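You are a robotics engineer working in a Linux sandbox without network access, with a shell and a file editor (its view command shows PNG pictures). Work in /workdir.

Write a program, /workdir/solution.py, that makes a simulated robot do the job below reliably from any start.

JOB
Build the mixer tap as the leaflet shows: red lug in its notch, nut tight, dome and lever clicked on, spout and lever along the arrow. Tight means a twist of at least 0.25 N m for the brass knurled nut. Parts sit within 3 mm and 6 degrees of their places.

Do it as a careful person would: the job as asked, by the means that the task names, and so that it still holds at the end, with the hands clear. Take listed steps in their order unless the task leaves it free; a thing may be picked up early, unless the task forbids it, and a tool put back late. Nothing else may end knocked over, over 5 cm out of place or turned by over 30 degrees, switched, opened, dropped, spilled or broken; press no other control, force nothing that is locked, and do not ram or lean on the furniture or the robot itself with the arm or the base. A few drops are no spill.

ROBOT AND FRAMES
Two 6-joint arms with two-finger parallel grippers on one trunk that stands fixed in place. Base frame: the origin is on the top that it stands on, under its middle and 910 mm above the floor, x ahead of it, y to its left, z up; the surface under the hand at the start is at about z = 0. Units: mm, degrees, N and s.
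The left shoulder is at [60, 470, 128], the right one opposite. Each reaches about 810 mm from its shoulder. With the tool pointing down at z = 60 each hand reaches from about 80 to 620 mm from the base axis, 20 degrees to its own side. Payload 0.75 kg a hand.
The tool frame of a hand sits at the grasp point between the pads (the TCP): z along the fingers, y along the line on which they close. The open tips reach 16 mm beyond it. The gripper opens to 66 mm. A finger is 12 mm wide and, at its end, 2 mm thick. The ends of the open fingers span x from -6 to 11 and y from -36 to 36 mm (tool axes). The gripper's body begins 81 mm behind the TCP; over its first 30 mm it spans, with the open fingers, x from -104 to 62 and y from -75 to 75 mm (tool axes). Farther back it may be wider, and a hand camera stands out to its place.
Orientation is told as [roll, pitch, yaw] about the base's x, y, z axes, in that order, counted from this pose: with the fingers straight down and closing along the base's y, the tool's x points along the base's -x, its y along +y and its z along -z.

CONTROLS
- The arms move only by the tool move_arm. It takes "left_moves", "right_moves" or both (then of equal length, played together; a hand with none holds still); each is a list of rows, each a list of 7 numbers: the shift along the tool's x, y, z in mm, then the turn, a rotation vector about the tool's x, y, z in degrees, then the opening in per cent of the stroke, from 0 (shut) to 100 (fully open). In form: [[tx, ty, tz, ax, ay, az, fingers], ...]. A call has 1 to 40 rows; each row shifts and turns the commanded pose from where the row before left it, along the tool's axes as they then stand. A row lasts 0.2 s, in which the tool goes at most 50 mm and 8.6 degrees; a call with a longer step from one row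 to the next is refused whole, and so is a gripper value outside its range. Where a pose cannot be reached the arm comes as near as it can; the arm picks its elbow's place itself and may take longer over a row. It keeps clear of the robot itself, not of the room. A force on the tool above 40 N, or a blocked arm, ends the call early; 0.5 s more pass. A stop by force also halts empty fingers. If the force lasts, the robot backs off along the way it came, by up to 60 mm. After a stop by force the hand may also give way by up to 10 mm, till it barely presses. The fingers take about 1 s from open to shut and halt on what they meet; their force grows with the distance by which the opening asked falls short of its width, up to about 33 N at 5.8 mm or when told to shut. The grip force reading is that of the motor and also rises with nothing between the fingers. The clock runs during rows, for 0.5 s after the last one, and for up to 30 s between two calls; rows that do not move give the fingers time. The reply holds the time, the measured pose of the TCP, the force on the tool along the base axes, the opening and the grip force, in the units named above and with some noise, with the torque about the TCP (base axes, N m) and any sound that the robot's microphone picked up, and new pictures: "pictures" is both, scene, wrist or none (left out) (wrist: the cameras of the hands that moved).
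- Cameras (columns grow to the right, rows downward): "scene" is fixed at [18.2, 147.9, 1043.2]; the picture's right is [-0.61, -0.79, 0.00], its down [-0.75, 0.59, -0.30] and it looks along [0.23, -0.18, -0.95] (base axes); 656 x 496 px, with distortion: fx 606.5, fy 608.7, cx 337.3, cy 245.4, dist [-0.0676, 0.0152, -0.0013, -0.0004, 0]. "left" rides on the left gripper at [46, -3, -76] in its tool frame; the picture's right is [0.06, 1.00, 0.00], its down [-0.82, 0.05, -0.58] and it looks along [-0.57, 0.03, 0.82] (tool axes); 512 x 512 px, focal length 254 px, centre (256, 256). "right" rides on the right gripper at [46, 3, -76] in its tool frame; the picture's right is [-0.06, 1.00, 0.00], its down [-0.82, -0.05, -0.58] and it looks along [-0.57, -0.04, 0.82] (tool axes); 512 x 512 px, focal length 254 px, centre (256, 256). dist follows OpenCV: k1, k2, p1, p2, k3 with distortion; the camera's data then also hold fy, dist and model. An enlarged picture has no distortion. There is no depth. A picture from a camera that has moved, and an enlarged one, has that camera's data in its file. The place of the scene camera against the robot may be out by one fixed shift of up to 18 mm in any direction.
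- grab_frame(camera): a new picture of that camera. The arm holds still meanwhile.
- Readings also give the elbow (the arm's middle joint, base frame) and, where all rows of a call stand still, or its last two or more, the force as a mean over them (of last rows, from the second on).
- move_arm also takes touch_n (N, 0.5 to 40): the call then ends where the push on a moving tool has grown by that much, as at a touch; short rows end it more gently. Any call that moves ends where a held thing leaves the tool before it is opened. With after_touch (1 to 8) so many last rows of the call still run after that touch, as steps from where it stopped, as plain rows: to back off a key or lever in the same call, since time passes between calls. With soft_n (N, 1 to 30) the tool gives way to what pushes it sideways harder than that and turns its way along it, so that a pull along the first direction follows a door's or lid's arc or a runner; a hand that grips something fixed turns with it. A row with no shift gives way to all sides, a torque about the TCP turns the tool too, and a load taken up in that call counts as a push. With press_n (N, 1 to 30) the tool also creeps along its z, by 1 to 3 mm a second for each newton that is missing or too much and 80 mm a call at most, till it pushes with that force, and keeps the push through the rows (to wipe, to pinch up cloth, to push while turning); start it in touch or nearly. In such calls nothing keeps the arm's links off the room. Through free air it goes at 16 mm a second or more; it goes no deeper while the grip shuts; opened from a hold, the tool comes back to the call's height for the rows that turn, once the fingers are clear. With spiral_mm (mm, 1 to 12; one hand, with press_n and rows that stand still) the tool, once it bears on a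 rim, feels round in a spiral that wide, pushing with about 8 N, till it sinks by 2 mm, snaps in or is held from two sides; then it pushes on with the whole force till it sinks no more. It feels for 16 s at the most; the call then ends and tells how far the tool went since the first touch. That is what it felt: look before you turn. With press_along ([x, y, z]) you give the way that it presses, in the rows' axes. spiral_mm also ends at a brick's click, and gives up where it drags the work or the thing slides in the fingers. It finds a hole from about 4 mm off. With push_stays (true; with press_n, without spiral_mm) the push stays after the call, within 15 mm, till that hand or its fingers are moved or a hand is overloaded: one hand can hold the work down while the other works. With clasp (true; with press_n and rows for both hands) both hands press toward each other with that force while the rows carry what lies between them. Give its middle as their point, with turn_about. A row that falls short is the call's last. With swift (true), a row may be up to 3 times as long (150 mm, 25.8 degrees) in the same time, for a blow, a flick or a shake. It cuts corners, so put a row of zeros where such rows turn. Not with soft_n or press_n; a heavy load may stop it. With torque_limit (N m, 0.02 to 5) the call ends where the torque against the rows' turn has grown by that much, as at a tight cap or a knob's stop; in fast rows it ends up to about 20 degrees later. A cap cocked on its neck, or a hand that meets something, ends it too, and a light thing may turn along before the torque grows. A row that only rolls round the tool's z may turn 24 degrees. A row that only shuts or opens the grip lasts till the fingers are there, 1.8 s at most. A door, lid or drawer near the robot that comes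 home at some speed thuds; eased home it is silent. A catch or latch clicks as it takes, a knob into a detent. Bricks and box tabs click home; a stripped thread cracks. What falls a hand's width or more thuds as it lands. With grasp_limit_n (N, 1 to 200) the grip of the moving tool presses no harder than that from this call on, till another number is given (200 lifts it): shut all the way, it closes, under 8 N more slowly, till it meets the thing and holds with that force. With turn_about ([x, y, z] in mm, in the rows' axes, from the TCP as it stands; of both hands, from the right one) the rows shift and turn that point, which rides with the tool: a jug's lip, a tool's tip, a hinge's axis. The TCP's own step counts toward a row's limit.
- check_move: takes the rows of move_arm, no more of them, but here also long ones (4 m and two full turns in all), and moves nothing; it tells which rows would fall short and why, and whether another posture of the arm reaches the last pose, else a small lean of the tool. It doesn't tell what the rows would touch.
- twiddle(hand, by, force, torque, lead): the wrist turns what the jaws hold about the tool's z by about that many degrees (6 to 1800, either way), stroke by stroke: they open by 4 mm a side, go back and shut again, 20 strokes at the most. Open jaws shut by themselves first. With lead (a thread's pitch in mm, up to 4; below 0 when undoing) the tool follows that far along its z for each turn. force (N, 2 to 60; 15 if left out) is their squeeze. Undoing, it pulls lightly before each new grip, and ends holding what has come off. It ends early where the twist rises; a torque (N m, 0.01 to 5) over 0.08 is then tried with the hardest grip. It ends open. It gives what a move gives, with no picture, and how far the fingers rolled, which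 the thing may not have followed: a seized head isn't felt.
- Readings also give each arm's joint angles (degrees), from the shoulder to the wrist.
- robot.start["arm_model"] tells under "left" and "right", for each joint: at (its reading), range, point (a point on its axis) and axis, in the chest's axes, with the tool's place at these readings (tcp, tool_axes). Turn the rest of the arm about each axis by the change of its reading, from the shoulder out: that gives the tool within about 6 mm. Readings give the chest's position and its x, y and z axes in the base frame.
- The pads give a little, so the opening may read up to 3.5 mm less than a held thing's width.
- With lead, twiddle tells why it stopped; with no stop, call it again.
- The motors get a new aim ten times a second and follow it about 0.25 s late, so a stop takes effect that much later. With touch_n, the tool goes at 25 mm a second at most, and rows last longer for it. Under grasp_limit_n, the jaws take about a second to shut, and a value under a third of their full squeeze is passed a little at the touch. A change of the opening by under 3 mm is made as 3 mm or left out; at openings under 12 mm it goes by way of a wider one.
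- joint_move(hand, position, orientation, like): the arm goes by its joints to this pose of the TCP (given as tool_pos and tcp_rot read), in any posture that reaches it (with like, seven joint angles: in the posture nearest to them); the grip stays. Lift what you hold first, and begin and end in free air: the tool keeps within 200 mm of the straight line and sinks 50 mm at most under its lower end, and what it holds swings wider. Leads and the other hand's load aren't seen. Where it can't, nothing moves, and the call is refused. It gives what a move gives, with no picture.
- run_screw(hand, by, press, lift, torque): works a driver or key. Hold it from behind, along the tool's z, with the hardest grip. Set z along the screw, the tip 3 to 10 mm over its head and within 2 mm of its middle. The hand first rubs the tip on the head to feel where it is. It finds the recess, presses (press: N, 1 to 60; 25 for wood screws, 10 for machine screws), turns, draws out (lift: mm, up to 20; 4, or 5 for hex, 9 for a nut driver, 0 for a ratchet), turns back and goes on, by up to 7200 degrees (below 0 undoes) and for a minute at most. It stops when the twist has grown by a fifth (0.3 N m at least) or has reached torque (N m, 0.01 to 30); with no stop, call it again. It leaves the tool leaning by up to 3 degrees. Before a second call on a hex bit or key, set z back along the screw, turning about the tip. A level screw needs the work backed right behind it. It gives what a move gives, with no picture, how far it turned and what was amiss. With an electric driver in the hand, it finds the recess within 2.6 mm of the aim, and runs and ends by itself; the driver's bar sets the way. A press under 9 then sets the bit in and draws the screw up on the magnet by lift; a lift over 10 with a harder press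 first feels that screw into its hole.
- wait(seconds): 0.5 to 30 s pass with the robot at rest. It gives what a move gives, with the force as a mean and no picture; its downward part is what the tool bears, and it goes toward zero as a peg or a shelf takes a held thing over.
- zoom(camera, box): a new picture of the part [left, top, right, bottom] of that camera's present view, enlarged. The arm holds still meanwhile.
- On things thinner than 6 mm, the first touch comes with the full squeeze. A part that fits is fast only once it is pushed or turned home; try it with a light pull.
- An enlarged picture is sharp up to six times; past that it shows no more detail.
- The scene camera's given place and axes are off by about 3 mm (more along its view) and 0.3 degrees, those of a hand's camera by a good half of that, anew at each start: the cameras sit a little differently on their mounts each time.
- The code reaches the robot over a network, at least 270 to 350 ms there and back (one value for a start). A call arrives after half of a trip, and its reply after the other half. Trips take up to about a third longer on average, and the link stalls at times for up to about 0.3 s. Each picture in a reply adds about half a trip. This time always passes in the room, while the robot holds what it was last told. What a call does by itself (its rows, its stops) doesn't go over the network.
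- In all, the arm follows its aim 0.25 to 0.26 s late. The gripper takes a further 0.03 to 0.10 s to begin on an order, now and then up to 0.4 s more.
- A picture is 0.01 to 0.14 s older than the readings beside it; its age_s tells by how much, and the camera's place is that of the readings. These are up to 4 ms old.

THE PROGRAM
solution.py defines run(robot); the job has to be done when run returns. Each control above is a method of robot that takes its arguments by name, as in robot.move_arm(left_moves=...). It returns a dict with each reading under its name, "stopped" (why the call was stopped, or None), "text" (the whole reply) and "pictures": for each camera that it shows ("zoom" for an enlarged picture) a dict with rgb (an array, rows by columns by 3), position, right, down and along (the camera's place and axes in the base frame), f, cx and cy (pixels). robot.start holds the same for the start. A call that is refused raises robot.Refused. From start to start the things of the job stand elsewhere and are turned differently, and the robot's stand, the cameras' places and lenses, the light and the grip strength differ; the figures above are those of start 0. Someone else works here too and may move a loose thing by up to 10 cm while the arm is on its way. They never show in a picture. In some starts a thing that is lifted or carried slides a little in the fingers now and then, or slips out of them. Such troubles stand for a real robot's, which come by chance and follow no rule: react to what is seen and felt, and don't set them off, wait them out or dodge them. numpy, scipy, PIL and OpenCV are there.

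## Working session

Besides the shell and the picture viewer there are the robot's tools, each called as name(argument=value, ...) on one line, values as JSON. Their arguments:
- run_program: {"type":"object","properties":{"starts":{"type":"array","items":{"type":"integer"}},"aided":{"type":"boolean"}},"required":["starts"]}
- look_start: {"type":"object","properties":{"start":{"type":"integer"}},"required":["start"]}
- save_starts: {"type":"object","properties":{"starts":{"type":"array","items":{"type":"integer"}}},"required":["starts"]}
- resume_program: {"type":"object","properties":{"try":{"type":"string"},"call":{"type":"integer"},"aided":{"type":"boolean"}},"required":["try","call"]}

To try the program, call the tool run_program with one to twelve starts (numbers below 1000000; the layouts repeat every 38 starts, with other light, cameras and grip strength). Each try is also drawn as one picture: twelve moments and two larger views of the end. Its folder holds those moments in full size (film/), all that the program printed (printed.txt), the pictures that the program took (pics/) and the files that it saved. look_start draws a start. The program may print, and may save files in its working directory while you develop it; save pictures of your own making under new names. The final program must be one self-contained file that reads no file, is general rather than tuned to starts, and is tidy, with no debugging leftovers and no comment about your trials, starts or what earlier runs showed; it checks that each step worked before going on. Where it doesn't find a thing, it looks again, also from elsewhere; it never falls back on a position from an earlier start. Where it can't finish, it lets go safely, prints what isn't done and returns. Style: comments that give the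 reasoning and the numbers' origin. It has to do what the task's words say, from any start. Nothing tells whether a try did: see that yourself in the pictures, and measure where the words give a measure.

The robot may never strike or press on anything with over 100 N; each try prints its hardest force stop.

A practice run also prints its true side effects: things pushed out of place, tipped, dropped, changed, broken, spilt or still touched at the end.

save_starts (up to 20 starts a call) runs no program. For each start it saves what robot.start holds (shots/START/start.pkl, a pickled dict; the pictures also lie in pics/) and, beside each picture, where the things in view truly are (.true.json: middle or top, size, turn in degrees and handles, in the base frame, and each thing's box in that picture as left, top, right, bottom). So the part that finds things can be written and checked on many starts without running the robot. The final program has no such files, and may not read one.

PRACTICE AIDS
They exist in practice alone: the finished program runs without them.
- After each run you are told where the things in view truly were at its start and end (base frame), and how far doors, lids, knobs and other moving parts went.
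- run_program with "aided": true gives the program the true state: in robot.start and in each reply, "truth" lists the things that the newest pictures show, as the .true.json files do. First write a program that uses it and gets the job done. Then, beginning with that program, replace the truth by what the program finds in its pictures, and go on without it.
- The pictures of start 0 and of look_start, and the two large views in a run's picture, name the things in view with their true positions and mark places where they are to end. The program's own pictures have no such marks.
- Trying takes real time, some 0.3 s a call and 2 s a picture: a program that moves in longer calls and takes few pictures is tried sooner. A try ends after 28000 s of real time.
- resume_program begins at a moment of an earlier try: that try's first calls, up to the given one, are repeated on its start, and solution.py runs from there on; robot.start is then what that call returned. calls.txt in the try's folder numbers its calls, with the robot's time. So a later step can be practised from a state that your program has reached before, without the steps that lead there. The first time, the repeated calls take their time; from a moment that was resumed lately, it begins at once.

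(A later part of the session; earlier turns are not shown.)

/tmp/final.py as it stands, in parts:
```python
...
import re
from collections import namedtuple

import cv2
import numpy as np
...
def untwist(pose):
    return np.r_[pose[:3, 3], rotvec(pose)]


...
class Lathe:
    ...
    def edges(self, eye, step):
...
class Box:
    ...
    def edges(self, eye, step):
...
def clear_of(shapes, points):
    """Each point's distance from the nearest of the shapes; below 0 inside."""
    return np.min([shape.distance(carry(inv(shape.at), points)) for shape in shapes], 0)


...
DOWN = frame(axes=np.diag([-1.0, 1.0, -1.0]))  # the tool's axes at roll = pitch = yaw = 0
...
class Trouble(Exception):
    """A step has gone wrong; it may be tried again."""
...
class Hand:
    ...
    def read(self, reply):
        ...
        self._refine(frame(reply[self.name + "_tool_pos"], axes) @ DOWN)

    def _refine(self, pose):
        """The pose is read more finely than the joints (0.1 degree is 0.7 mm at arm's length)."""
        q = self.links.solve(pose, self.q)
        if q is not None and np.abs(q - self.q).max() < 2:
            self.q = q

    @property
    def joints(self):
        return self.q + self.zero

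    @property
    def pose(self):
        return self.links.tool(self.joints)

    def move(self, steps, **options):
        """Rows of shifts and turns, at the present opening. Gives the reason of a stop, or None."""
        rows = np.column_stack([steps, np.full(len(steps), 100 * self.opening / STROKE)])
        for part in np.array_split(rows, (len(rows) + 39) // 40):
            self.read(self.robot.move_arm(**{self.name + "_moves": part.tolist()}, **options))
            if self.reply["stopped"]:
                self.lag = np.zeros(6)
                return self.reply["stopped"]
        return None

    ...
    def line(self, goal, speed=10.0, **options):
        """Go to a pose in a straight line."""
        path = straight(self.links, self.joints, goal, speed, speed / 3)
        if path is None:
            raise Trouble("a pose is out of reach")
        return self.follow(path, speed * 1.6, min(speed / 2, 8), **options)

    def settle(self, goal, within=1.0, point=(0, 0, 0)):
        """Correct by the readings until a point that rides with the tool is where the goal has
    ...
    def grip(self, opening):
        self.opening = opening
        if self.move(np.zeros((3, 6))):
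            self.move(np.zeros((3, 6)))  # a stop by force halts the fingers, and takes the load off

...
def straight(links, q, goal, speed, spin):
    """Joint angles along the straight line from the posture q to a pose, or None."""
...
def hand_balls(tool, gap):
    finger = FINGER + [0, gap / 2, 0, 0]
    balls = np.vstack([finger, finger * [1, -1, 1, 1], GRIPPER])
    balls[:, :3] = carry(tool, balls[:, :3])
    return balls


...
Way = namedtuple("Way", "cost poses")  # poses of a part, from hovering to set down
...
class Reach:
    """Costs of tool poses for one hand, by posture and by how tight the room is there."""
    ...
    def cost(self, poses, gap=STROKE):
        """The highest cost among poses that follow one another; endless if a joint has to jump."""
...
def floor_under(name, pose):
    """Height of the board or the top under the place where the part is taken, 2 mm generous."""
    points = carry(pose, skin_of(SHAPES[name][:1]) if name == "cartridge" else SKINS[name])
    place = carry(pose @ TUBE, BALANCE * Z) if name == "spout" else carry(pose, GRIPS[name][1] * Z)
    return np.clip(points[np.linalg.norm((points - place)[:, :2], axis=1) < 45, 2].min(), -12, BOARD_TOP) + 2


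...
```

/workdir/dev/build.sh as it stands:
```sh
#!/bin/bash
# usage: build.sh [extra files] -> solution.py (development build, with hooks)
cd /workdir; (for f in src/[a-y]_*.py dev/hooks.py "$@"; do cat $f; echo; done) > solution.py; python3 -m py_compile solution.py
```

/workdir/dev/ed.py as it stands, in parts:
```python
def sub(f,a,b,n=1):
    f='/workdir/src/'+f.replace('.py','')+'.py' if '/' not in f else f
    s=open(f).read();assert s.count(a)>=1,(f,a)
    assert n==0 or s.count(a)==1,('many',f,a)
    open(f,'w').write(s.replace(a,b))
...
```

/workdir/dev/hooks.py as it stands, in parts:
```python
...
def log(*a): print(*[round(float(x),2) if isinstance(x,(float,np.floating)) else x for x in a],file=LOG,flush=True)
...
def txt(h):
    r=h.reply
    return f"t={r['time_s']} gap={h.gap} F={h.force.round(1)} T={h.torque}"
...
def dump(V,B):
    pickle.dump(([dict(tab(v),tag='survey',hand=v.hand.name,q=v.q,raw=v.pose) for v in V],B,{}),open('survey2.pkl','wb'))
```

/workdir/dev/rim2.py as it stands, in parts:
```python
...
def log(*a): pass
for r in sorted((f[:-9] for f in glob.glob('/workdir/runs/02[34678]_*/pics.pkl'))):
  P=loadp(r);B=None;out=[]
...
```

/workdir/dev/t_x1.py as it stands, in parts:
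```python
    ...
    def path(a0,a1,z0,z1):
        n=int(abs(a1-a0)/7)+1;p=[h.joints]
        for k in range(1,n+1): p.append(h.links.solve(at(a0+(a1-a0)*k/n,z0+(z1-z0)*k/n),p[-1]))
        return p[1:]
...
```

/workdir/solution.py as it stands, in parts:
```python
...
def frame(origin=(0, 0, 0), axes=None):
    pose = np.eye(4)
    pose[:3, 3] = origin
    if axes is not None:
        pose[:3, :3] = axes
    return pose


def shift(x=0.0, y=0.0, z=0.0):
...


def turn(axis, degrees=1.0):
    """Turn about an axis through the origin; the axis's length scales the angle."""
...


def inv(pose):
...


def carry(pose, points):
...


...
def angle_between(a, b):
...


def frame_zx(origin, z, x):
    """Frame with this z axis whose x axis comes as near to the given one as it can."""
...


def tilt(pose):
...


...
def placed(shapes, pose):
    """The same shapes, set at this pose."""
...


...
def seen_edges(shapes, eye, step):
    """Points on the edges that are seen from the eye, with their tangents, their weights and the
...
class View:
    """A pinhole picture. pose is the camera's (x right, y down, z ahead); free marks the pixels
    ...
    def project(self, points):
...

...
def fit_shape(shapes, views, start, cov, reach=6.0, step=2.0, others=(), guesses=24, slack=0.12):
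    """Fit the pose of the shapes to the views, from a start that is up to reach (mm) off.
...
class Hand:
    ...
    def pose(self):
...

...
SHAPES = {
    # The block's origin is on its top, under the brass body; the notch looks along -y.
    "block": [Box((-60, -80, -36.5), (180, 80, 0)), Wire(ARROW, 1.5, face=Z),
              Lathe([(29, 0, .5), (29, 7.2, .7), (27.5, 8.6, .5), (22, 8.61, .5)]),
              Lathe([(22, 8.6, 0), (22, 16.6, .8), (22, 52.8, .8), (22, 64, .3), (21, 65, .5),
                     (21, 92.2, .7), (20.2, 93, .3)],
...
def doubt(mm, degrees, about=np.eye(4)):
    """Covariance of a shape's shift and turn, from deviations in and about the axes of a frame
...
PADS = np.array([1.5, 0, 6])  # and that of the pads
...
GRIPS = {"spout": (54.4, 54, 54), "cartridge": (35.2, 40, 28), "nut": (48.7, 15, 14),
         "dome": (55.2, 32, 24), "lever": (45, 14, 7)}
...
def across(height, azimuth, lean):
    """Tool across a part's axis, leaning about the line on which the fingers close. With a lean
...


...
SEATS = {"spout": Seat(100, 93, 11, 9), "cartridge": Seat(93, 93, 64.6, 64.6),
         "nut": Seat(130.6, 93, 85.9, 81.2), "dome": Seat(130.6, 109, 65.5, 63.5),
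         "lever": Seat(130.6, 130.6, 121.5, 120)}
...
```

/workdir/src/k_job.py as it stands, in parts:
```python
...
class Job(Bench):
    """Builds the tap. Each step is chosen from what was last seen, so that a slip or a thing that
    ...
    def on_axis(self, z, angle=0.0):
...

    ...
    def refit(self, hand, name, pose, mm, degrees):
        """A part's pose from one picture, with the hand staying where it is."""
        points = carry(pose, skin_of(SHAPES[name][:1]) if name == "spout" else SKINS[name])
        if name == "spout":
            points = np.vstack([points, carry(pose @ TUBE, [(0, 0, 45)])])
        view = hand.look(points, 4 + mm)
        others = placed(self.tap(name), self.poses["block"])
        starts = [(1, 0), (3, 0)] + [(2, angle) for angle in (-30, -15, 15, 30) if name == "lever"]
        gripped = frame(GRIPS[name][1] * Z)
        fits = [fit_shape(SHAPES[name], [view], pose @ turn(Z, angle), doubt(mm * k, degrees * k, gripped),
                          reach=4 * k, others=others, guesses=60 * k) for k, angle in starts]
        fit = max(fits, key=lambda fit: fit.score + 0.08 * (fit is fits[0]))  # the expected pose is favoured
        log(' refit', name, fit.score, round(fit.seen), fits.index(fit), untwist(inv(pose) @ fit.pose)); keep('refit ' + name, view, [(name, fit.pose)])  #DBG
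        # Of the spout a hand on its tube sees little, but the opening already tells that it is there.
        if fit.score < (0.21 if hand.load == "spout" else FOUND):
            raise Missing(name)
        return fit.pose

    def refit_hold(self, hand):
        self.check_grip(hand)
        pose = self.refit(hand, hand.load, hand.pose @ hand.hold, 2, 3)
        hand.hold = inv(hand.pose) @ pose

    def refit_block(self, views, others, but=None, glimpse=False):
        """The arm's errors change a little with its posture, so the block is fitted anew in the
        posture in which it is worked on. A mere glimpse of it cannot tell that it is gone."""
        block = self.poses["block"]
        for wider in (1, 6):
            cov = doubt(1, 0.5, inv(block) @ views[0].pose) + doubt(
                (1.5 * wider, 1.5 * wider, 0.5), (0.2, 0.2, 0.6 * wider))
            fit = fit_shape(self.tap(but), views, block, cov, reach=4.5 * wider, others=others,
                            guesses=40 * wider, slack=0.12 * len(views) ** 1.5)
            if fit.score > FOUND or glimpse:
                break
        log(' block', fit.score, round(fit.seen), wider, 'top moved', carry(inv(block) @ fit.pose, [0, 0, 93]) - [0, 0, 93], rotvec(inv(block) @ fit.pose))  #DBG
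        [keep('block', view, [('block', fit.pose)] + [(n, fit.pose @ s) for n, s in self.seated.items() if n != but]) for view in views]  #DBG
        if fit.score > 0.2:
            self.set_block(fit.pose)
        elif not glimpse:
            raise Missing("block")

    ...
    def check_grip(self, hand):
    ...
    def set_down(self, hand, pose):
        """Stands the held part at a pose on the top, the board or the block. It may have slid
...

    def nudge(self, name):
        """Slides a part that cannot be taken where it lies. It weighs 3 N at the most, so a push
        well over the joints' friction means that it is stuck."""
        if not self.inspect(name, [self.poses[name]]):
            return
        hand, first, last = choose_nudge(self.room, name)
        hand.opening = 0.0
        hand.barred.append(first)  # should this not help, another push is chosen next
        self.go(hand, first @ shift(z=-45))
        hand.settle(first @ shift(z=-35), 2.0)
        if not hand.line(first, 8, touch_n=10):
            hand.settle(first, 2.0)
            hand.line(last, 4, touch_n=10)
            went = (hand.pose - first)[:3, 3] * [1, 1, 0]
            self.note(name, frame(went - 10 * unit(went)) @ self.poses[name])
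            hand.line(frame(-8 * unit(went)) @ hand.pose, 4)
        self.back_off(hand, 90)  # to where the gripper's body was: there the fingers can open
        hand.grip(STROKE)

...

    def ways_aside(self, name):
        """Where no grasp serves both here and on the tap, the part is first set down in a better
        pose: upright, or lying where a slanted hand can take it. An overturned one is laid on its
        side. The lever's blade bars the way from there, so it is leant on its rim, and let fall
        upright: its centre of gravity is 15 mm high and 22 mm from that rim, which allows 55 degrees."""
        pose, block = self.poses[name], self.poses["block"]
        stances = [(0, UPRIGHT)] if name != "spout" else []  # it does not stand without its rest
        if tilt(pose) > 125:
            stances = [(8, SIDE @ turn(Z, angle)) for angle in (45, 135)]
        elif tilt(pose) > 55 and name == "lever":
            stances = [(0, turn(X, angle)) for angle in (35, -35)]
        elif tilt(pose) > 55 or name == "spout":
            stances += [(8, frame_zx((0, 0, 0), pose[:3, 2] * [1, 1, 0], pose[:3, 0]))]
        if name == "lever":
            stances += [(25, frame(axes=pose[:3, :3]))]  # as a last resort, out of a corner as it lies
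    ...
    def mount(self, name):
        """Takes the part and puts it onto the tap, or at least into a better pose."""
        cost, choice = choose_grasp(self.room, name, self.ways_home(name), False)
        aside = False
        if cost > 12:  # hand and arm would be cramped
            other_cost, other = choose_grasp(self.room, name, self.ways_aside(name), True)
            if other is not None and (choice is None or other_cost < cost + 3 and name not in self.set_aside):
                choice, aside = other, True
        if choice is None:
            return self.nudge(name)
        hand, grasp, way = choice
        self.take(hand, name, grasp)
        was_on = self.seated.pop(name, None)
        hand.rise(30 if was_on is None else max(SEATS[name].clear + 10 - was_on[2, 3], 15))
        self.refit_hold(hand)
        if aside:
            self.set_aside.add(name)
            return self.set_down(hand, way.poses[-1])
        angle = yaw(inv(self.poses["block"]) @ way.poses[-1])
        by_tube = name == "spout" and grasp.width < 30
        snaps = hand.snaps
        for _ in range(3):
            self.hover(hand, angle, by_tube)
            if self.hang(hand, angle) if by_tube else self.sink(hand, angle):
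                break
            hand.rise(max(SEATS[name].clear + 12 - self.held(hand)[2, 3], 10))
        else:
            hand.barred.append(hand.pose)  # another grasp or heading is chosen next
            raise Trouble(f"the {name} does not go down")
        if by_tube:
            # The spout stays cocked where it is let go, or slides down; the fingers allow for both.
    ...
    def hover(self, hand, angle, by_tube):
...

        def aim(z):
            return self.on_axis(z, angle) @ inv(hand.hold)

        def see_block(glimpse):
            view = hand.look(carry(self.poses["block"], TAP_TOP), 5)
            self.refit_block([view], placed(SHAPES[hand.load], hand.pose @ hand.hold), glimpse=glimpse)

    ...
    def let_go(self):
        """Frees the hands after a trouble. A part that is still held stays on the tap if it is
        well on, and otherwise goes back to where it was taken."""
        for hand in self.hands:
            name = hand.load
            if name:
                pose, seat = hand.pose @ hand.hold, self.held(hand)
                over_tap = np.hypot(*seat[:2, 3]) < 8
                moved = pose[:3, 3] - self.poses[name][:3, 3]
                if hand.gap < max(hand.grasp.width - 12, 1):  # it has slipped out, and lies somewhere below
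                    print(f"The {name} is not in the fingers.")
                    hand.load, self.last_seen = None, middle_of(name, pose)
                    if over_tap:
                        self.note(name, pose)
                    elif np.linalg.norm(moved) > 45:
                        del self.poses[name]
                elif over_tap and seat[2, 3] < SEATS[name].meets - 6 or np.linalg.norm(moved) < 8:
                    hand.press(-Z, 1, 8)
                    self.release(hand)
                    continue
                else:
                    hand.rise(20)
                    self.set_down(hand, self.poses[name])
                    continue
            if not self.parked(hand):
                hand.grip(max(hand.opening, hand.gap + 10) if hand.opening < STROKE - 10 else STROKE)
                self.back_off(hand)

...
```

View /workdir/v/p.png

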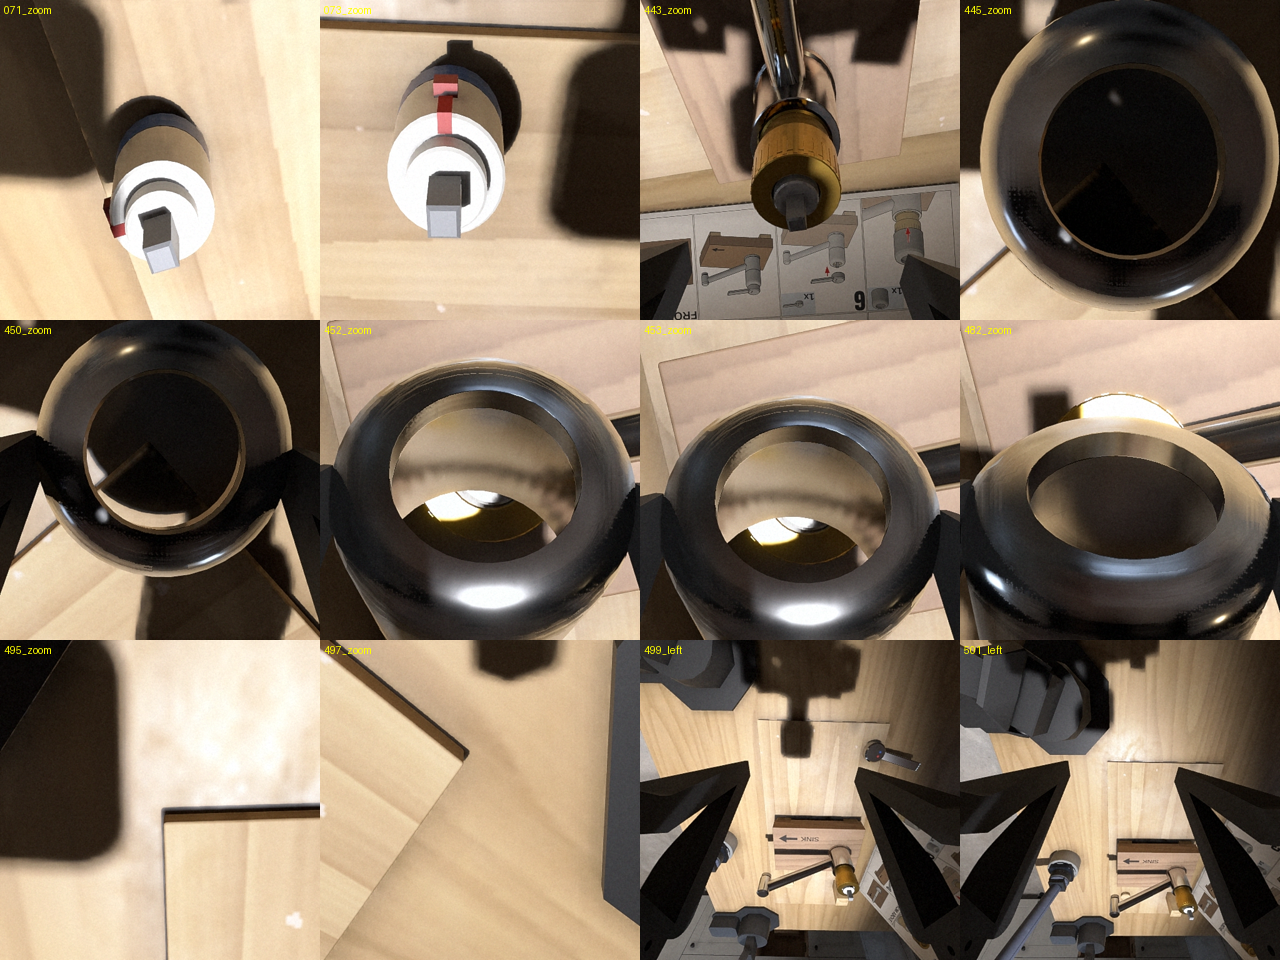

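```bash
cd /workdir; cat > dev/swing1.py <<'EOF'
import sys,json; sys.path.insert(0,'/workdir')
from solution import *
from PIL import Image, ImageDraw
np.set_printoptions(precision=1,suppress=True,linewidth=170)
d='/workdir/runs/045_start1040/pics/'
nominal=frame_zx((46.46,-2.78,-76.1),(-0.574,0.0343,0.8181),(0.0597,0.9982,0))
out=[]
for n in ['450_zoom','452_zoom','453_zoom','482_zoom']:
    j=json.load(open(d+n+'.json')); j['rgb']=np.array(Image.open(d+n+'.png').convert('RGB'))
    world=View(j).pose@inv(nominal)
    v=View(j,nominal)
    for side in (1,-1):
        outline=[(x,side*(54/2+y),z) for x,y,z in ((10,-2,18),(21,26,-37),(31,26,-45),(31,150,-45),(-60,150,-70),(-60,8,-70),(-28,6,-55),(-3,-2,17))]
        cv2.fillPoly(v.free,[v.project(np.array(outline,float)).astype(np.int32)],0)
    fits=[]
    for lean in range(-80,81,8):
      for h in (24,32,42):
        st=inv(across(h,0,lean))
        f=fit_shape(SHAPES['dome'],[v],st,doubt(5,7,frame(32*Z)),reach=10,guesses=80)
        fits.append((f.score,f.merit,f.pose))
    fits.sort(key=lambda f:-f[1])
    print(n,'tool at',world[:3,3],'tool z',world[:3,2])
    for s,m,p in fits[:40:8]:
        t=inv(p)
        print('   %.2f %.2f'%(s,m),'axis in tool',np.round(p[:3,2],2).tolist(),'lean %.0f'%np.degrees(np.arctan2(p[0,2],-p[2,2])),'pads in part',carry(t,PADS),'world tilt %.0f'%tilt(world@p),'origin',(world@p)[:3,3])
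    im=Image.fromarray(v.rgb); dr=ImageDraw.Draw(im)
    pts=seen_edges(placed(SHAPES['dome'],fits[0][2]),nominal[:3,3],1.0)[0]
    for u,w in v.project(pts): dr.ellipse([u-1,w-1,u+1,w+1],fill=(0,255,0))
    out.append(im.resize((320,320)))
m=Image.new('RGB',(1280,320))
for k,im in enumerate(out): m.paste(im,(320*k,0))
m.save('/workdir/v/p.png')
EOF
python3 dev/swing1.py; awk '$2>985 && $2<1110' runs/045_start1040/calls.txt | awk '{printf "%s:%s:%s ", $1,$2,substr($4,1,4)}'
```

```text
450_zoom tool at [152.  356.4  75.1] tool z [-0.2  0.1 -1. ]
   0.73 0.71 axis in tool [0.38, -0.01, -0.93] lean 22 pads in part [ 7.3 -1.8 50.6] world tilt 13 origin [152.9 354.5  18.5]
   0.32 0.31 axis in tool [0.27, -0.05, -0.96] lean 16 pads in part [ 0.5 -1.6 44.9] world tilt 7 origin [154.5 355.7  24.7]
   0.27 0.26 axis in tool [0.44, 0.01, -0.9] lean 26 pads in part [ 3.2  0.2 33.8] world tilt 18 origin [153.5 351.3  36.3]
   0.29 0.25 axis in tool [-0.66, -0.01, -0.75] lean -41 pads in part [-4.8 -2.  43.3] world tilt 50 origin [128.5 379.   38. ]
   0.27 0.21 axis in tool [-0.03, -0.08, -1.0] lean -2 pads in part [ 1.2  0.7 20.5] world tilt 11 origin [146.3 361.1  49.6]
452_zoom tool at [367.3  44.5 267.1] tool z [-0.1 -0.4 -0.9]
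   0.76 0.70 axis in tool [0.79, -0.01, -0.62] lean 52 pads in part [ 9.  -1.8 48.1] world tilt 29 origin [366.8  56.4 215.7]
   0.34 0.30 axis in tool [0.77, 0.02, -0.64] lean 50 pads in part [-3.7 -1.4 26.3] world tilt 27 origin [368.7  56.  240.4]
   0.31 0.27 axis in tool [0.88, 0.08, -0.47] lean 62 pads in part [-1.7  3.3 33.6] world tilt 39 origin [377.1  61.1 237.3]
   0.28 0.21 axis in tool [0.17, -0.06, -0.98] lean 10 pads in part [-1.  -2.3 26.5] world tilt 14 origin [360.9  37.2 236.4]
   0.25 0.20 axis in tool [0.21, -0.08, -0.97] lean 12 pads in part [-4.7 -1.7 37.7] world tilt 12 origin [360.3  39.9 224.7]
453_zoom tool at [367.3  44.5 267.1] tool z [-0.1 -0.4 -0.9]
   0.75 0.68 axis in tool [0.79, -0.01, -0.62] lean 52 pads in part [ 9.  -1.8 48.1] world tilt 29 origin [366.9  56.4 215.7]
   0.32 0.29 axis in tool [0.73, -0.01, -0.68] lean 47 pads in part [ 1.3 -1.7 42.7] world tilt 24 origin [367.5  57.1 222.7]
   0.33 0.27 axis in tool [0.04, -0.06, -1.0] lean 2 pads in part [-1.9 -1.1 40.1] world tilt 22 origin [359.2  29.8 224.3]
   0.53 0.23 axis in tool [-0.27, -0.08, -0.96] lean -16 pads in part [-7.6 -0.8 21.3] world tilt 39 origin [361.9  34.4 241. ]
   0.25 0.21 axis in tool [-0.11, 0.09, -0.99] lean -6 pads in part [-0.5  2.4 43.5] world tilt 30 origin [366.9  19.3 224.3]
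482_zoom tool at [361.4  38.9 266.1] tool z [-0.1 -0.3 -0.9]
   0.79 0.65 axis in tool [0.96, 0.0, -0.27] lean 74 pads in part [ 4.2 -1.9 44.2] world tilt 55 origin [367.6  68.8 232.2]
   0.31 0.27 axis in tool [0.86, -0.01, -0.51] lean 59 pads in part [-4.6 -1.3 37.9] world tilt 40 origin [366.2  63.  235. ]
   0.24 0.22 axis in tool [0.59, -0.08, -0.8] lean 36 pads in part [ 1.2  0.2 30.9] world tilt 18 origin [360.4  43.9 231.1]
   0.22 0.19 axis in tool [0.53, -0.03, -0.85] lean 32 pads in part [-0.5 -1.2 35.7] world tilt 13 origin [360.6  44.5 226.3]
   0.23 0.17 axis in tool [-0.48, -0.04, -0.88] lean -29 pads in part [ 0.3 -1.7 43.4] world tilt 48 origin [349.2   5.5 231.9]
394:986.9:move 395:987.3:zoom 396:991.5:move 397:991.9:zoom 398:997.6:move 399:997.9:zoom 400:999.8:move 401:1002.3:move 402:1004.0:move 403:1005.9:move 404:1006.3:zoom 405:1011.8:move 406:1012.2:zoom 407:1012.9:zoom 408:1014.8:move 409:1016.0:move 410:1017.5:move 411:1018.8:move 412:1020.3:move 413:1021.5:move 414:1022.8:move 415:1024.0:move 416:1026.0:move 417:1027.4:move 418:1028.9:move 419:1030.4:move 420:1031.7:move 421:1032.9:move 422:1034.2:move 423:1035.4:move 424:1036.9:move 425:1041.5:move 426:1058.6:move 427:1062.8:move 428:1079.9:move 429:1084.0:move 430:1087.8:move 431:1091.7:move 432:1097.4:move 433:1099.8:move 434:1101.1:move 435:1101.4:zoom 436:1103.5:move 437:1105.0:move 
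```

View /workdir/v/p.png

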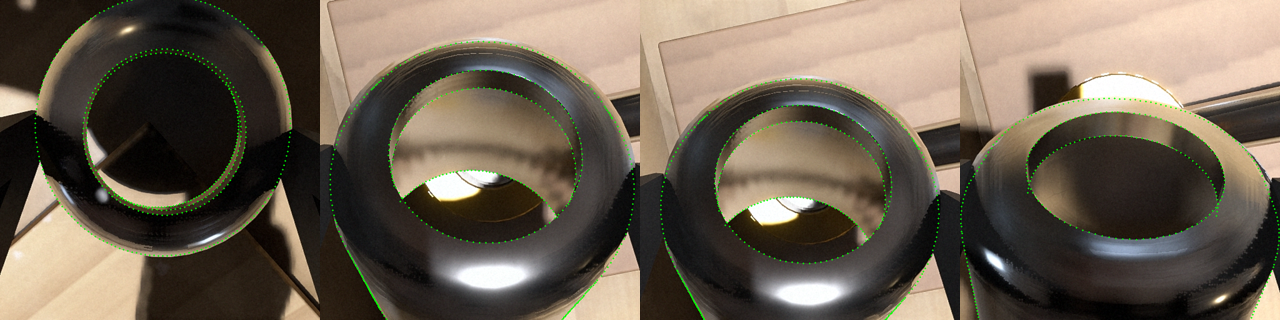

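```bash
cd /workdir; cat > dev/swing2.py <<'EOF'
# collects the in-hand views of logged runs
import sys,glob,pickle; sys.path.insert(0,'/workdir')
from solution import *
np.set_printoptions(precision=1,suppress=True,linewidth=170)
def nominal(side): return frame_zx((46.46,-2.78*side,-76.1),(-0.574,0.0343*side,0.8181),(0.0597*side,0.9982,0))
out=[]
for f in sorted(glob.glob('/workdir/runs/03[0-57]_*/pics.pkl')):
    lines=[l.split() for l in open(f.replace('pics.pkl','log.txt')) if l.startswith((' refit',' shut','TROUBLE','check','choose','stroke',' stroke'))]
    held=[];h=False
    for l in lines:
        if l[0]=='refit': held.append((h,float(l[2])))
        else: h=l[0]=='shut'
    k=0
    with open(f,'rb') as F:
        while True:
            try: tag,v,items=pickle.load(F)
            except EOFError: break
            if tag.startswith('refit'):
                if held[k][0]: out.append((f.split('/')[3],k,items[0][0],held[k][1],v,items[0][1]))
                k+=1
pickle.dump(out,open('/tmp/held.pkl','wb'))
print(len(out))
for name in SEATS:
    rows=[]
    for run,k,n,s,v,p in out:
        if n!=name: continue
        tool=v['pose']@inv(nominal(0)); pads=carry(inv(p)@tool,PADS)
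        rows.append((s,pads[2]-GRIPS[name][1],np.hypot(*pads[:2]),run,k))
    a=np.array([r[:3] for r in rows])
    print(name,len(rows),'score pct',np.percentile(a[:,0],[0,2,10,50,90]).round(2).tolist(),'dz pct',np.percentile(a[:,1],[0,2,10,50,90,98,100]),'radial',np.percentile(a[:,2],[50,90,98,100]))
    if name!='spout': print('   ',[(r[3][4:],r[4],r[0],round(r[1]),round(r[2])) for r in rows if r[1]>8 or r[2]>9])
EOF
python3 dev/swing2.py
```

```text
604
spout 179 score pct [0.19, 0.33, 0.46, 0.55, 0.64] dz pct [-4.  -3.1 -2.1 -0.4  2.8  5.8  7.3] radial [79.7 83.5 85.  86. ]
cartridge 120 score pct [0.21, 0.44, 0.54, 0.64, 0.7] dz pct [-14.7 -11.9  -4.4   0.5   6.3  22.3  23.5] radial [2.1 3.5 4.  6.6]
    [('start70', 11, 0.44, 21, 3), ('start70', 13, 0.47, 21, 1), ('start70', 15, 0.6, 22, 2), ('start70', 17, 0.61, 21, 3), ('start70', 19, 0.62, 21, 2), ('start70', 23, 0.56, 23, 3), ('start70', 25, 0.63, 22, 2), ('start70', 27, 0.63, 23, 3), ('start70', 30, 0.47, 20, 1), ('start70', 32, 0.21, 20, 5), ('start96', 8, 0.68, 11, 2)]
nut 113 score pct [0.42, 0.45, 0.62, 0.72, 0.79] dz pct [-27.3  -4.5  -3.1   0.4   3.7   9.1  18.5] radial [1.7 3.4 4.8 5.3]
    [('start77', 9, 0.6, 18, 3), ('start77', 10, 0.68, 18, 3), ('start96', 11, 0.79, 10, 2)]
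dome 92 score pct [0.12, 0.41, 0.52, 0.66, 0.76] dz pct [-6.4 -6.  -2.5  0.6  4.2 13.5 14.5] radial [1.6 4.5 5.8 5.9]
    [('start68', 23, 0.74, 13, 1), ('start68', 24, 0.81, 13, 1), ('start79', 14, 0.68, 14, 5), ('start79', 15, 0.79, 14, 5), ('start83', 23, 0.72, 8, 4)]
lever 100 score pct [0.27, 0.32, 0.44, 0.54, 0.61] dz pct [-13.6 -11.4  -2.8   0.3   5.   12.   14.5] radial [ 1.9  4.9 49.8 51.5]
    [('start58', 34, 0.65, 12, 51), ('start72', 37, 0.64, 14, 48), ('start72', 45, 0.59, 8, 50), ('start73', 36, 0.61, 12, 50), ('start75', 41, 0.64, 9, 47), ('start82', 36, 0.56, 10, 48)]
```

```bash
cd /workdir; cat > dev/swing3.py <<'EOF'
# wide in-hand search against the logged fit
import sys,pickle,time; sys.path.insert(0,'/workdir')
from solution import *
np.set_printoptions(precision=1,suppress=True,linewidth=170)
def nominal(side): return frame_zx((46.46,-2.78*side,-76.1),(-0.574,0.0343*side,0.8181),(0.0597*side,0.9982,0))
def mk(v):
    w=View({'rgb':v['rgb'],'f':v['f'],'cx':v['cx'],'cy':v['cy']},v['pose'])
    w.free=np.unpackbits(v['free']).reshape(w.rgb.shape[:2]); return w
data=pickle.load(open('/tmp/held.pkl','rb'))
part=int(sys.argv[1]); res=[]
for i,(run,k,name,s,v,p) in enumerate(data):
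    if i%2!=part: continue
    w=mk(v); tool=v['pose']@inv(nominal(0)); hold=inv(tool)@p
    t=time.process_time()
    g=frame(carry(inv(hold),PADS))
    base=fit_shape(SHAPES[name],[w],p,doubt(2,3,g),reach=4,guesses=60)
    fits=[]
    for swing in (-48,-32,-16,0,16,32,48):
        for slide in (0,14):
            if swing or slide:
                st=shift(z=-slide)@tool@frame(PADS)@turn(Y,swing)@frame(-PADS)@hold
                fits.append(fit_shape(SHAPES[name],[w],st,doubt(5,7,g),reach=10,guesses=80))
    rows=[(f.score,f.merit,f.seen,np.linalg.norm(carry(inv(f.pose)@p,g[:3,3])-g[:3,3]),angle_between(f.pose[:3,2],p[:3,2])) for f in fits]
    res.append((run,k,name,s,(base.score,base.merit,base.seen),rows,time.process_time()-t))
pickle.dump(res,open(f'/tmp/wide{part}.pkl','wb'))
EOF
export OMP_NUM_THREADS=1 OPENBLAS_NUM_THREADS=1; (timeout 560 python3 dev/swing3.py 0 & timeout 560 python3 dev/swing3.py 1; wait); python3 - <<'EOF'
import pickle,numpy as np
R=pickle.load(open('/tmp/wide0.pkl','rb'))+pickle.load(open('/tmp/wide1.pkl','rb'))
print(len(R),'cpu',np.mean([r[-1] for r in R]))
for name in ('spout','cartridge','nut','dome','lever'):
    d=[];odd=[]
    for run,k,n,s,base,rows,t in R:
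        if n!=name: continue
        far=[r for r in rows if r[3]>5 or r[4]>8]
        if not far: continue
        b=max(far,key=lambda r:r[1])
        d.append((b[1]-base[1],b[0],b[1],base[1]))
        if b[1]>base[1]-0.02: odd.append((run[4:],k,round(base[0],2),round(base[1],2),'|',*np.round(b,2).tolist()))
    d=np.array(d); print(name,'far merit - base',np.percentile(d[:,0],[50,90,98,100]).round(2),'far score',np.percentile(d[:,1],[50,90,98,100]).round(2),'base merit',np.percentile(d[:,3],[2,10,50]).round(2))
    for o in odd[:12]: print('    ',*o)
EOF
```

```text
604 cpu 0.5312230189023183
spout far merit - base [-0.13 -0.04 -0.    0.06] far score [0.24 0.46 0.56 0.62] base merit [0.13 0.19 0.25]
     start83 1 0.47 0.17 | 0.45 0.16 87.03 14.44 3.1
     start92 1 0.55 0.25 | 0.51 0.24 145.4 6.26 1.24
     start65 1 0.59 0.26 | 0.61 0.27 129.53 10.32 1.36
     start69 4 0.2 0.07 | 0.35 0.14 101.63 11.92 22.86
     start76 1 0.39 0.16 | 0.37 0.15 105.88 14.87 3.81
     start90 1 0.46 0.2 | 0.49 0.22 130.34 10.75 0.83
     start93 1 0.54 0.23 | 0.55 0.22 108.43 15.86 1.58
cartridge far merit - base [-0.31 -0.22 -0.15  0.36] far score [0.29 0.36 0.42 0.58] base merit [0.4  0.46 0.59]
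     start70 32 0.2 0.17 | 0.58 0.53 347.29 5.51 16.82
nut far merit - base [-0.35 -0.14 -0.08  0.06] far score [0.32 0.56 0.68 0.7 ] base merit [0.41 0.57 0.65]
     start75 21 0.62 0.58 | 0.67 0.64 246.88 15.85 57.15
dome far merit - base [-0.29 -0.16 -0.08  0.55] far score [0.36 0.45 0.52 0.71] base merit [0.39 0.5  0.63]
     start88 18 0.14 0.14 | 0.71 0.68 304.48 30.09 1.95
lever far merit - base [-0.1  -0.01  0.06  0.15] far score [0.39 0.48 0.61 0.69] base merit [0.26 0.35 0.43]
     start58 32 0.56 0.37 | 0.66 0.44 106.59 4.11 13.3
     start58 38 0.29 0.22 | 0.37 0.26 253.17 0.86 21.88
     start72 37 0.59 0.41 | 0.55 0.42 183.87 4.01 11.4
     start72 41 0.26 0.21 | 0.33 0.22 264.67 9.29 29.09
     start82 34 0.45 0.39 | 0.61 0.54 235.35 9.01 12.26
     start87 26 0.44 0.36 | 0.45 0.34 350.13 10.83 1.68
     start99 24 0.45 0.37 | 0.46 0.38 349.11 9.27 21.24
     start58 30 0.51 0.35 | 0.43 0.34 369.41 8.89 6.19
     start58 37 0.34 0.26 | 0.33 0.25 282.11 3.22 21.94
     start72 35 0.58 0.41 | 0.69 0.46 107.23 4.5 13.41
     start72 43 0.44 0.36 | 0.45 0.35 205.34 6.84 29.13
     start82 36 0.57 0.41 | 0.56 0.4 123.16 1.9 9.81
```

```bash
cd /workdir; cp -r src /tmp/src_v2; cat > /tmp/edit4.py <<'EOF'
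exec(open('/workdir/dev/ed.py').read())
sub('k_job', '''# the expected pose is favoured
''', '''# the expected pose is favoured
        # A held part may have slid down, or swung about the line on which the fingers close. Its true
        # pose then fits by more than 0.5, while the expected one may still catch 0.3 of the edges.
        if hand.load and fit.score < 0.45:
            pads = hand.pose @ frame(PADS)
            starts = [shift(z=-slid) @ pads @ turn(Y, swung) @ inv(pads) @ pose
                      for slid in (0, 14, 28) for swung in range(-64, 65, 16)]
            shifted = max((fit_shape(SHAPES[name], [view], start, doubt((5, 2, 5), (4, 8, 4), inv(start) @ pads),
                                     reach=10, others=others, guesses=80) for start in starts),
                          key=lambda fit: fit.merit)
            log(' wide', name, fit.score, shifted.score, shifted.merit, untwist(inv(pads) @ shifted.pose @ inv(pose) @ pads))  #DBG
            if shifted.score > max(fit.score + 0.15, 0.45):
                fit = shifted
                fits.append(fit)  #DBG
''')
sub('k_job', '''    def nudge(self, name):
''', '''    def put_back(self, hand):
        """Sets the held part down where it was taken, after a look at how it hangs: let go askew,
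        it would topple and roll. If it has swung so that the hand has no room there, it is set
        down elsewhere."""
        name, pose = hand.load, self.poses[hand.load]
        with suppress(Missing):
            hand.hold = inv(hand.pose) @ self.refit(hand, name, hand.pose @ hand.hold, 2, 3)
        if hand.swung:
            ways = [Way(0, [shift(z=28) @ pose, pose])] + self.ways_aside(name)
            reaches = [Reach(self.room, hand, floor=floor_under(name, pose))] + [Reach(self.room, hand)] * len(ways)
            costs = [way.cost + reach.cost((at @ inv(hand.hold) for at in way.poses), hand.grasp.opening)
                     for way, reach in zip(ways, reaches)]
            log('put back', name, costs[0], min(costs), np.argmin(costs), len(costs))  #DBG
            pose = ways[np.argmin(costs)].poses[-1]
        self.set_down(hand, pose)

    def nudge(self, name):
''')
sub('k_job', '''            return self.set_down(hand, way.poses[-1])
        angle =''', '''            return self.set_down(hand, way.poses[-1])
        # The fingertips reach 10 mm past the pads' middle; at its very end a part is not held still.
        if was_on is None and name != "spout" and np.linalg.norm(carry(hand.hold @ grasp.tool, PADS) - PADS) > 10:
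            print(f"The {name} has slid in the fingers; taking it afresh.")
            return self.put_back(hand)
        angle =''')
sub('k_job', '''        def aim(z):
            return self.on_axis(z, angle) @ inv(hand.hold)
''', '''        def aim(z):
            tools = [self.on_axis(at, angle) @ inv(hand.hold) for at in (z, max(seat.home, 28))]
            if hand.swung and Reach(self.room, hand, at_tap=True).cost(tools) == np.inf:
                raise Trouble(f"the {hand.load} has swung too far in the fingers")
            return tools[0]
''')
sub('k_job', '''                    self.set_down(hand, self.poses[name])
''', '''                    self.put_back(hand)
''')
sub('d_arm', '''    def move(self, steps, **options):
''', '''    @property
    def swung(self):
        """Whether the held part leans so differently from the grasp that the planned room is no guide."""
        return angle_between(self.hold[:3, 2], self.grasp.tool[2, :3]) > 15

    def move(self, steps, **options):
''')
sub('a_geo', '''from collections import namedtuple
''', '''from collections import namedtuple
from contextlib import suppress
''')
EOF
python3 /tmp/edit4.py; python3 dev/final.py; cat dev/chaos.py | head -60; sed -n '/def refit(/,/def refit_hold/p' src/k_job.py
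```

```text
2256 lines; long: []
unused: ['_']
  local unused in hides {'eye'}
undefined: set()
# development only: lets each listed part fall once on its way to the tap, to practise the recovery
DROP={'cartridge':1,'nut':1,'dome':1,'lever':1}
_hover=Job.hover
def hover(self,hand,angle,t):
    n=hand.load
    if DROP.get(n):
        DROP[n]-=1
        rng=np.random.default_rng(int(hand.reply['time_s']*10))
        goal=self.on_axis(SEATS[n].clear+12,angle)@inv(hand.hold);f=rng.uniform(0.1,0.6)
        at=hand.pose[:3,3]*(1-f)+goal[:3,3]*f;at[2]=rng.uniform(130,170)
        reach=Reach(self.room,hand,margin=10)
        for k in range(300):
            P=frame(at)@turn(Z,rng.uniform(0,360))@turn(Y,rng.uniform(-85,85))@turn(X,rng.uniform(-60,60))@DOWN
            if tilt(P@hand.hold)>95-k/4 and reach.cost([P])<6 and clear_of(self.room.solids([n]),carry(P@hand.hold,SKINS[n])).min()>20: break
        else: P=frame(at,hand.pose[:3,:3])
        self.go(hand,P);log('CHAOS drop',n,at,tilt(P@hand.hold))
        hand.grip(STROKE);hand.line(shift(z=20)@hand.pose@shift(z=-20),10);hand.grip(0)
        raise Trouble('the held thing left the tool')
    return _hover(self,hand,angle,t)
Job.hover=hover
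    def refit(self, hand, name, pose, mm, degrees):
        """A part's pose from one picture, with the hand staying where it is."""
        points = carry(pose, skin_of(SHAPES[name][:1]) if name == "spout" else SKINS[name])
        if name == "spout":
            points = np.vstack([points, carry(pose @ TUBE, [(0, 0, 45)])])
        view = hand.look(points, 4 + mm)
        others = placed(self.tap(name), self.poses["block"])
        starts = [(1, 0), (3, 0)] + [(2, angle) for angle in (-30, -15, 15, 30) if name == "lever"]
        gripped = frame(GRIPS[name][1] * Z)
        fits = [fit_shape(SHAPES[name], [view], pose @ turn(Z, angle), doubt(mm * k, degrees * k, gripped),
                          reach=4 * k, others=others, guesses=60 * k) for k, angle in starts]
        fit = max(fits, key=lambda fit: fit.score + 0.08 * (fit is fits[0]))  # the expected pose is favoured
        # A held part may have slid down, or swung about the line on which the fingers close. Its true
        # pose then fits by more than 0.5, while the expected one may still catch 0.3 of the edges.
        if hand.load and fit.score < 0.45:
            pads = hand.pose @ frame(PADS)
            starts = [shift(z=-slid) @ pads @ turn(Y, swung) @ inv(pads) @ pose
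                      for slid in (0, 14, 28) for swung in range(-64, 65, 16)]
            shifted = max((fit_shape(SHAPES[name], [view], start, doubt((5, 2, 5), (4, 8, 4), inv(start) @ pads),
                                     reach=10, others=others, guesses=80) for start in starts),
                          key=lambda fit: fit.merit)
            log(' wide', name, fit.score, shifted.score, shifted.merit, untwist(inv(pads) @ shifted.pose @ inv(pose) @ pads))  #DBG
            if shifted.score > max(fit.score + 0.15, 0.45):
                fit = shifted
                fits.append(fit)  #DBG
        log(' refit', name, fit.score, round(fit.seen), fits.index(fit), untwist(inv(pose) @ fit.pose)); keep('refit ' + name, view, [(name, fit.pose)])  #DBG
        # Of the spout a hand on its tube sees little, but the opening already tells that it is there.
        if fit.score < (0.21 if hand.load == "spout" else FOUND):
            raise Missing(name)
        return fit.pose

    def refit_hold(self, hand):
```

```bash
cd /workdir; cat > /tmp/edit5.py <<'EOF'
exec(open('/workdir/dev/ed.py').read())
s=open('/workdir/src/k_job.py').read()
a=s.index("    def put_back(self, hand):"); b=s.index("    def nudge(self, name):")
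s=s[:a]+'''    def put_back(self, hand):
        """Sets the held part down where it was taken, after a look at how it hangs: let go askew, it
        would topple and roll. If it has swung, the hand may have room only elsewhere or with the
        part on its side; as a last resort the hand goes back the way it came."""
        name, pose = hand.load, self.poses[hand.load]

        def cost(way):
            reach = Reach(self.room, hand, floor=floor_under(name, way.poses[-1]))
            return way.cost + reach.cost((at @ inv(hand.hold) for at in way.poses), hand.grasp.opening)

        with suppress(Missing):
            hand.hold = inv(hand.pose) @ self.refit(hand, name, hand.pose @ hand.hold, 2, 3)
        if hand.swung:
            ways = [Way(extra, [shift(z=28) @ end, end])
                    for extra, end in ((40, pose @ hand.grasp.tool @ hand.hold), (0, pose))]
            ways += self.ways_aside(name, frame(pose[:3, 3]) @ DOWN @ hand.hold)
            pose = min(ways, key=cost).poses[-1]
            log('put back', name, cost(ways[0]), cost(ways[1]), min(map(cost, ways)), len(ways), pose[:3, 3], tilt(pose), 'lean', angle_between((pose @ inv(hand.hold))[:3, 2], -Z))  #DBG
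        self.set_down(hand, pose)

'''+s[b:]
open('/workdir/src/k_job.py','w').write(s)
sub('k_job','def ways_aside(self, name):','def ways_aside(self, name, pose):')
sub('k_job','''        pose, block = self.poses[name], self.poses["block"]
        stances =''','''        block = self.poses["block"]
        stances =''')
sub('k_job','self.ways_aside(name), True)','self.ways_aside(name, self.poses[name]), True)')
sub('k_job','''        # The fingertips reach 10 mm past the pads' middle; at its very end a part is not held still.
        if was_on is None and name != "spout" and np.linalg.norm(carry(hand.hold @ grasp.tool, PADS) - PADS) > 10:
''','''        # A part that has slid by 10 mm hangs by its very end, and would swing on the way.
        slid = np.linalg.norm(carry(hand.hold @ grasp.tool, PADS) - PADS)
        log(' slid', name, slid)  #DBG
        if slid > 10 and name != "spout" and was_on is None and self.tries < 10:
''')
EOF
python3 /tmp/edit5.py; python3 dev/final.py
cat > dev/chaos2.py <<'EOF'
# development only: takes each part once otherwise than the program believes, as if it had slid or swung
PLAN={}
SKIP=[0]; FAIL=[0]; INMOUNT=[0]
_shut,_refit_hold,_mount,_sink=Job.shut,Job.refit_hold,Job.mount,Job.sink
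def mount(self,name):
    if not PLAN:
        k=int(abs(self.robot.start['left_tool_pos'][0])*10)
        for i,n in enumerate(('cartridge','nut','dome','lever')): PLAN[n]='ABCD'[(k+i)%4]
        log('CHAOS plan',PLAN)
    INMOUNT[0]=name not in self.seated
    try: return _mount(self,name)
    finally: INMOUNT[0]=SKIP[0]=FAIL[0]=0
def shut(self,hand,name,grasp):
    mode=PLAN.get(name) if INMOUNT[0] and abs(grasp.width-GRIPS[name][0])<1 else None
    if mode:
        big={'cartridge':6,'nut':16,'dome':18,'lever':11}[name]
        slide,swings={'A':(big,(0,)),'B':(big/2,(35,-35,25,-25)),'C':(0,(-40,40,-28,28)),'D':(big/2,(60,-60,50,-50,35,-35))}[mode]
        reach=Reach(self.room,hand,[name],floor_under(name,self.poses[name]))
        for sw in swings:
            tool=self.poses[name]@shift(z=slide)@grasp.tool@frame(PADS)@turn(Y,sw)@frame(-PADS)
            if reach.cost([hand.pose,tool],grasp.opening)<np.inf and straight(hand.links,hand.joints,tool,6,2) and (name!='lever' or (lambda b:(clear_of(placed(SHAPES[name][1:2],self.poses[name]),b[:,:3])-b[:,3]).min()>3)(hand_balls(tool,45))):
                PLAN[name]=None
                hand.line(tool,6);hand.settle(tool,1.2);hand.grip(0)
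                hand.load,hand.grasp,hand.hold=name,grasp,inv(grasp.tool)
                log('CHAOS',mode,name,slide,sw,txt(hand))
                SKIP[0]=mode in 'BD';FAIL[0]=mode=='D'
                return self.check_grip(hand)
    return _shut(self,hand,name,grasp)
def refit_hold(self,hand):
    if SKIP[0]: SKIP[0]=0; return
    return _refit_hold(self,hand)
def sink(self,hand,angle):
    if FAIL[0]: FAIL[0]=0; raise Trouble('chaos')
    return _sink(self,hand,angle)
Job.shut,Job.refit_hold,Job.mount,Job.sink=shut,refit_hold,mount,sink
EOF
dev/build.sh dev/chaos2.py && echo built
```

```text
2261 lines; long: []
unused: ['_']
  local unused in hides {'eye'}
undefined: set()
built
```

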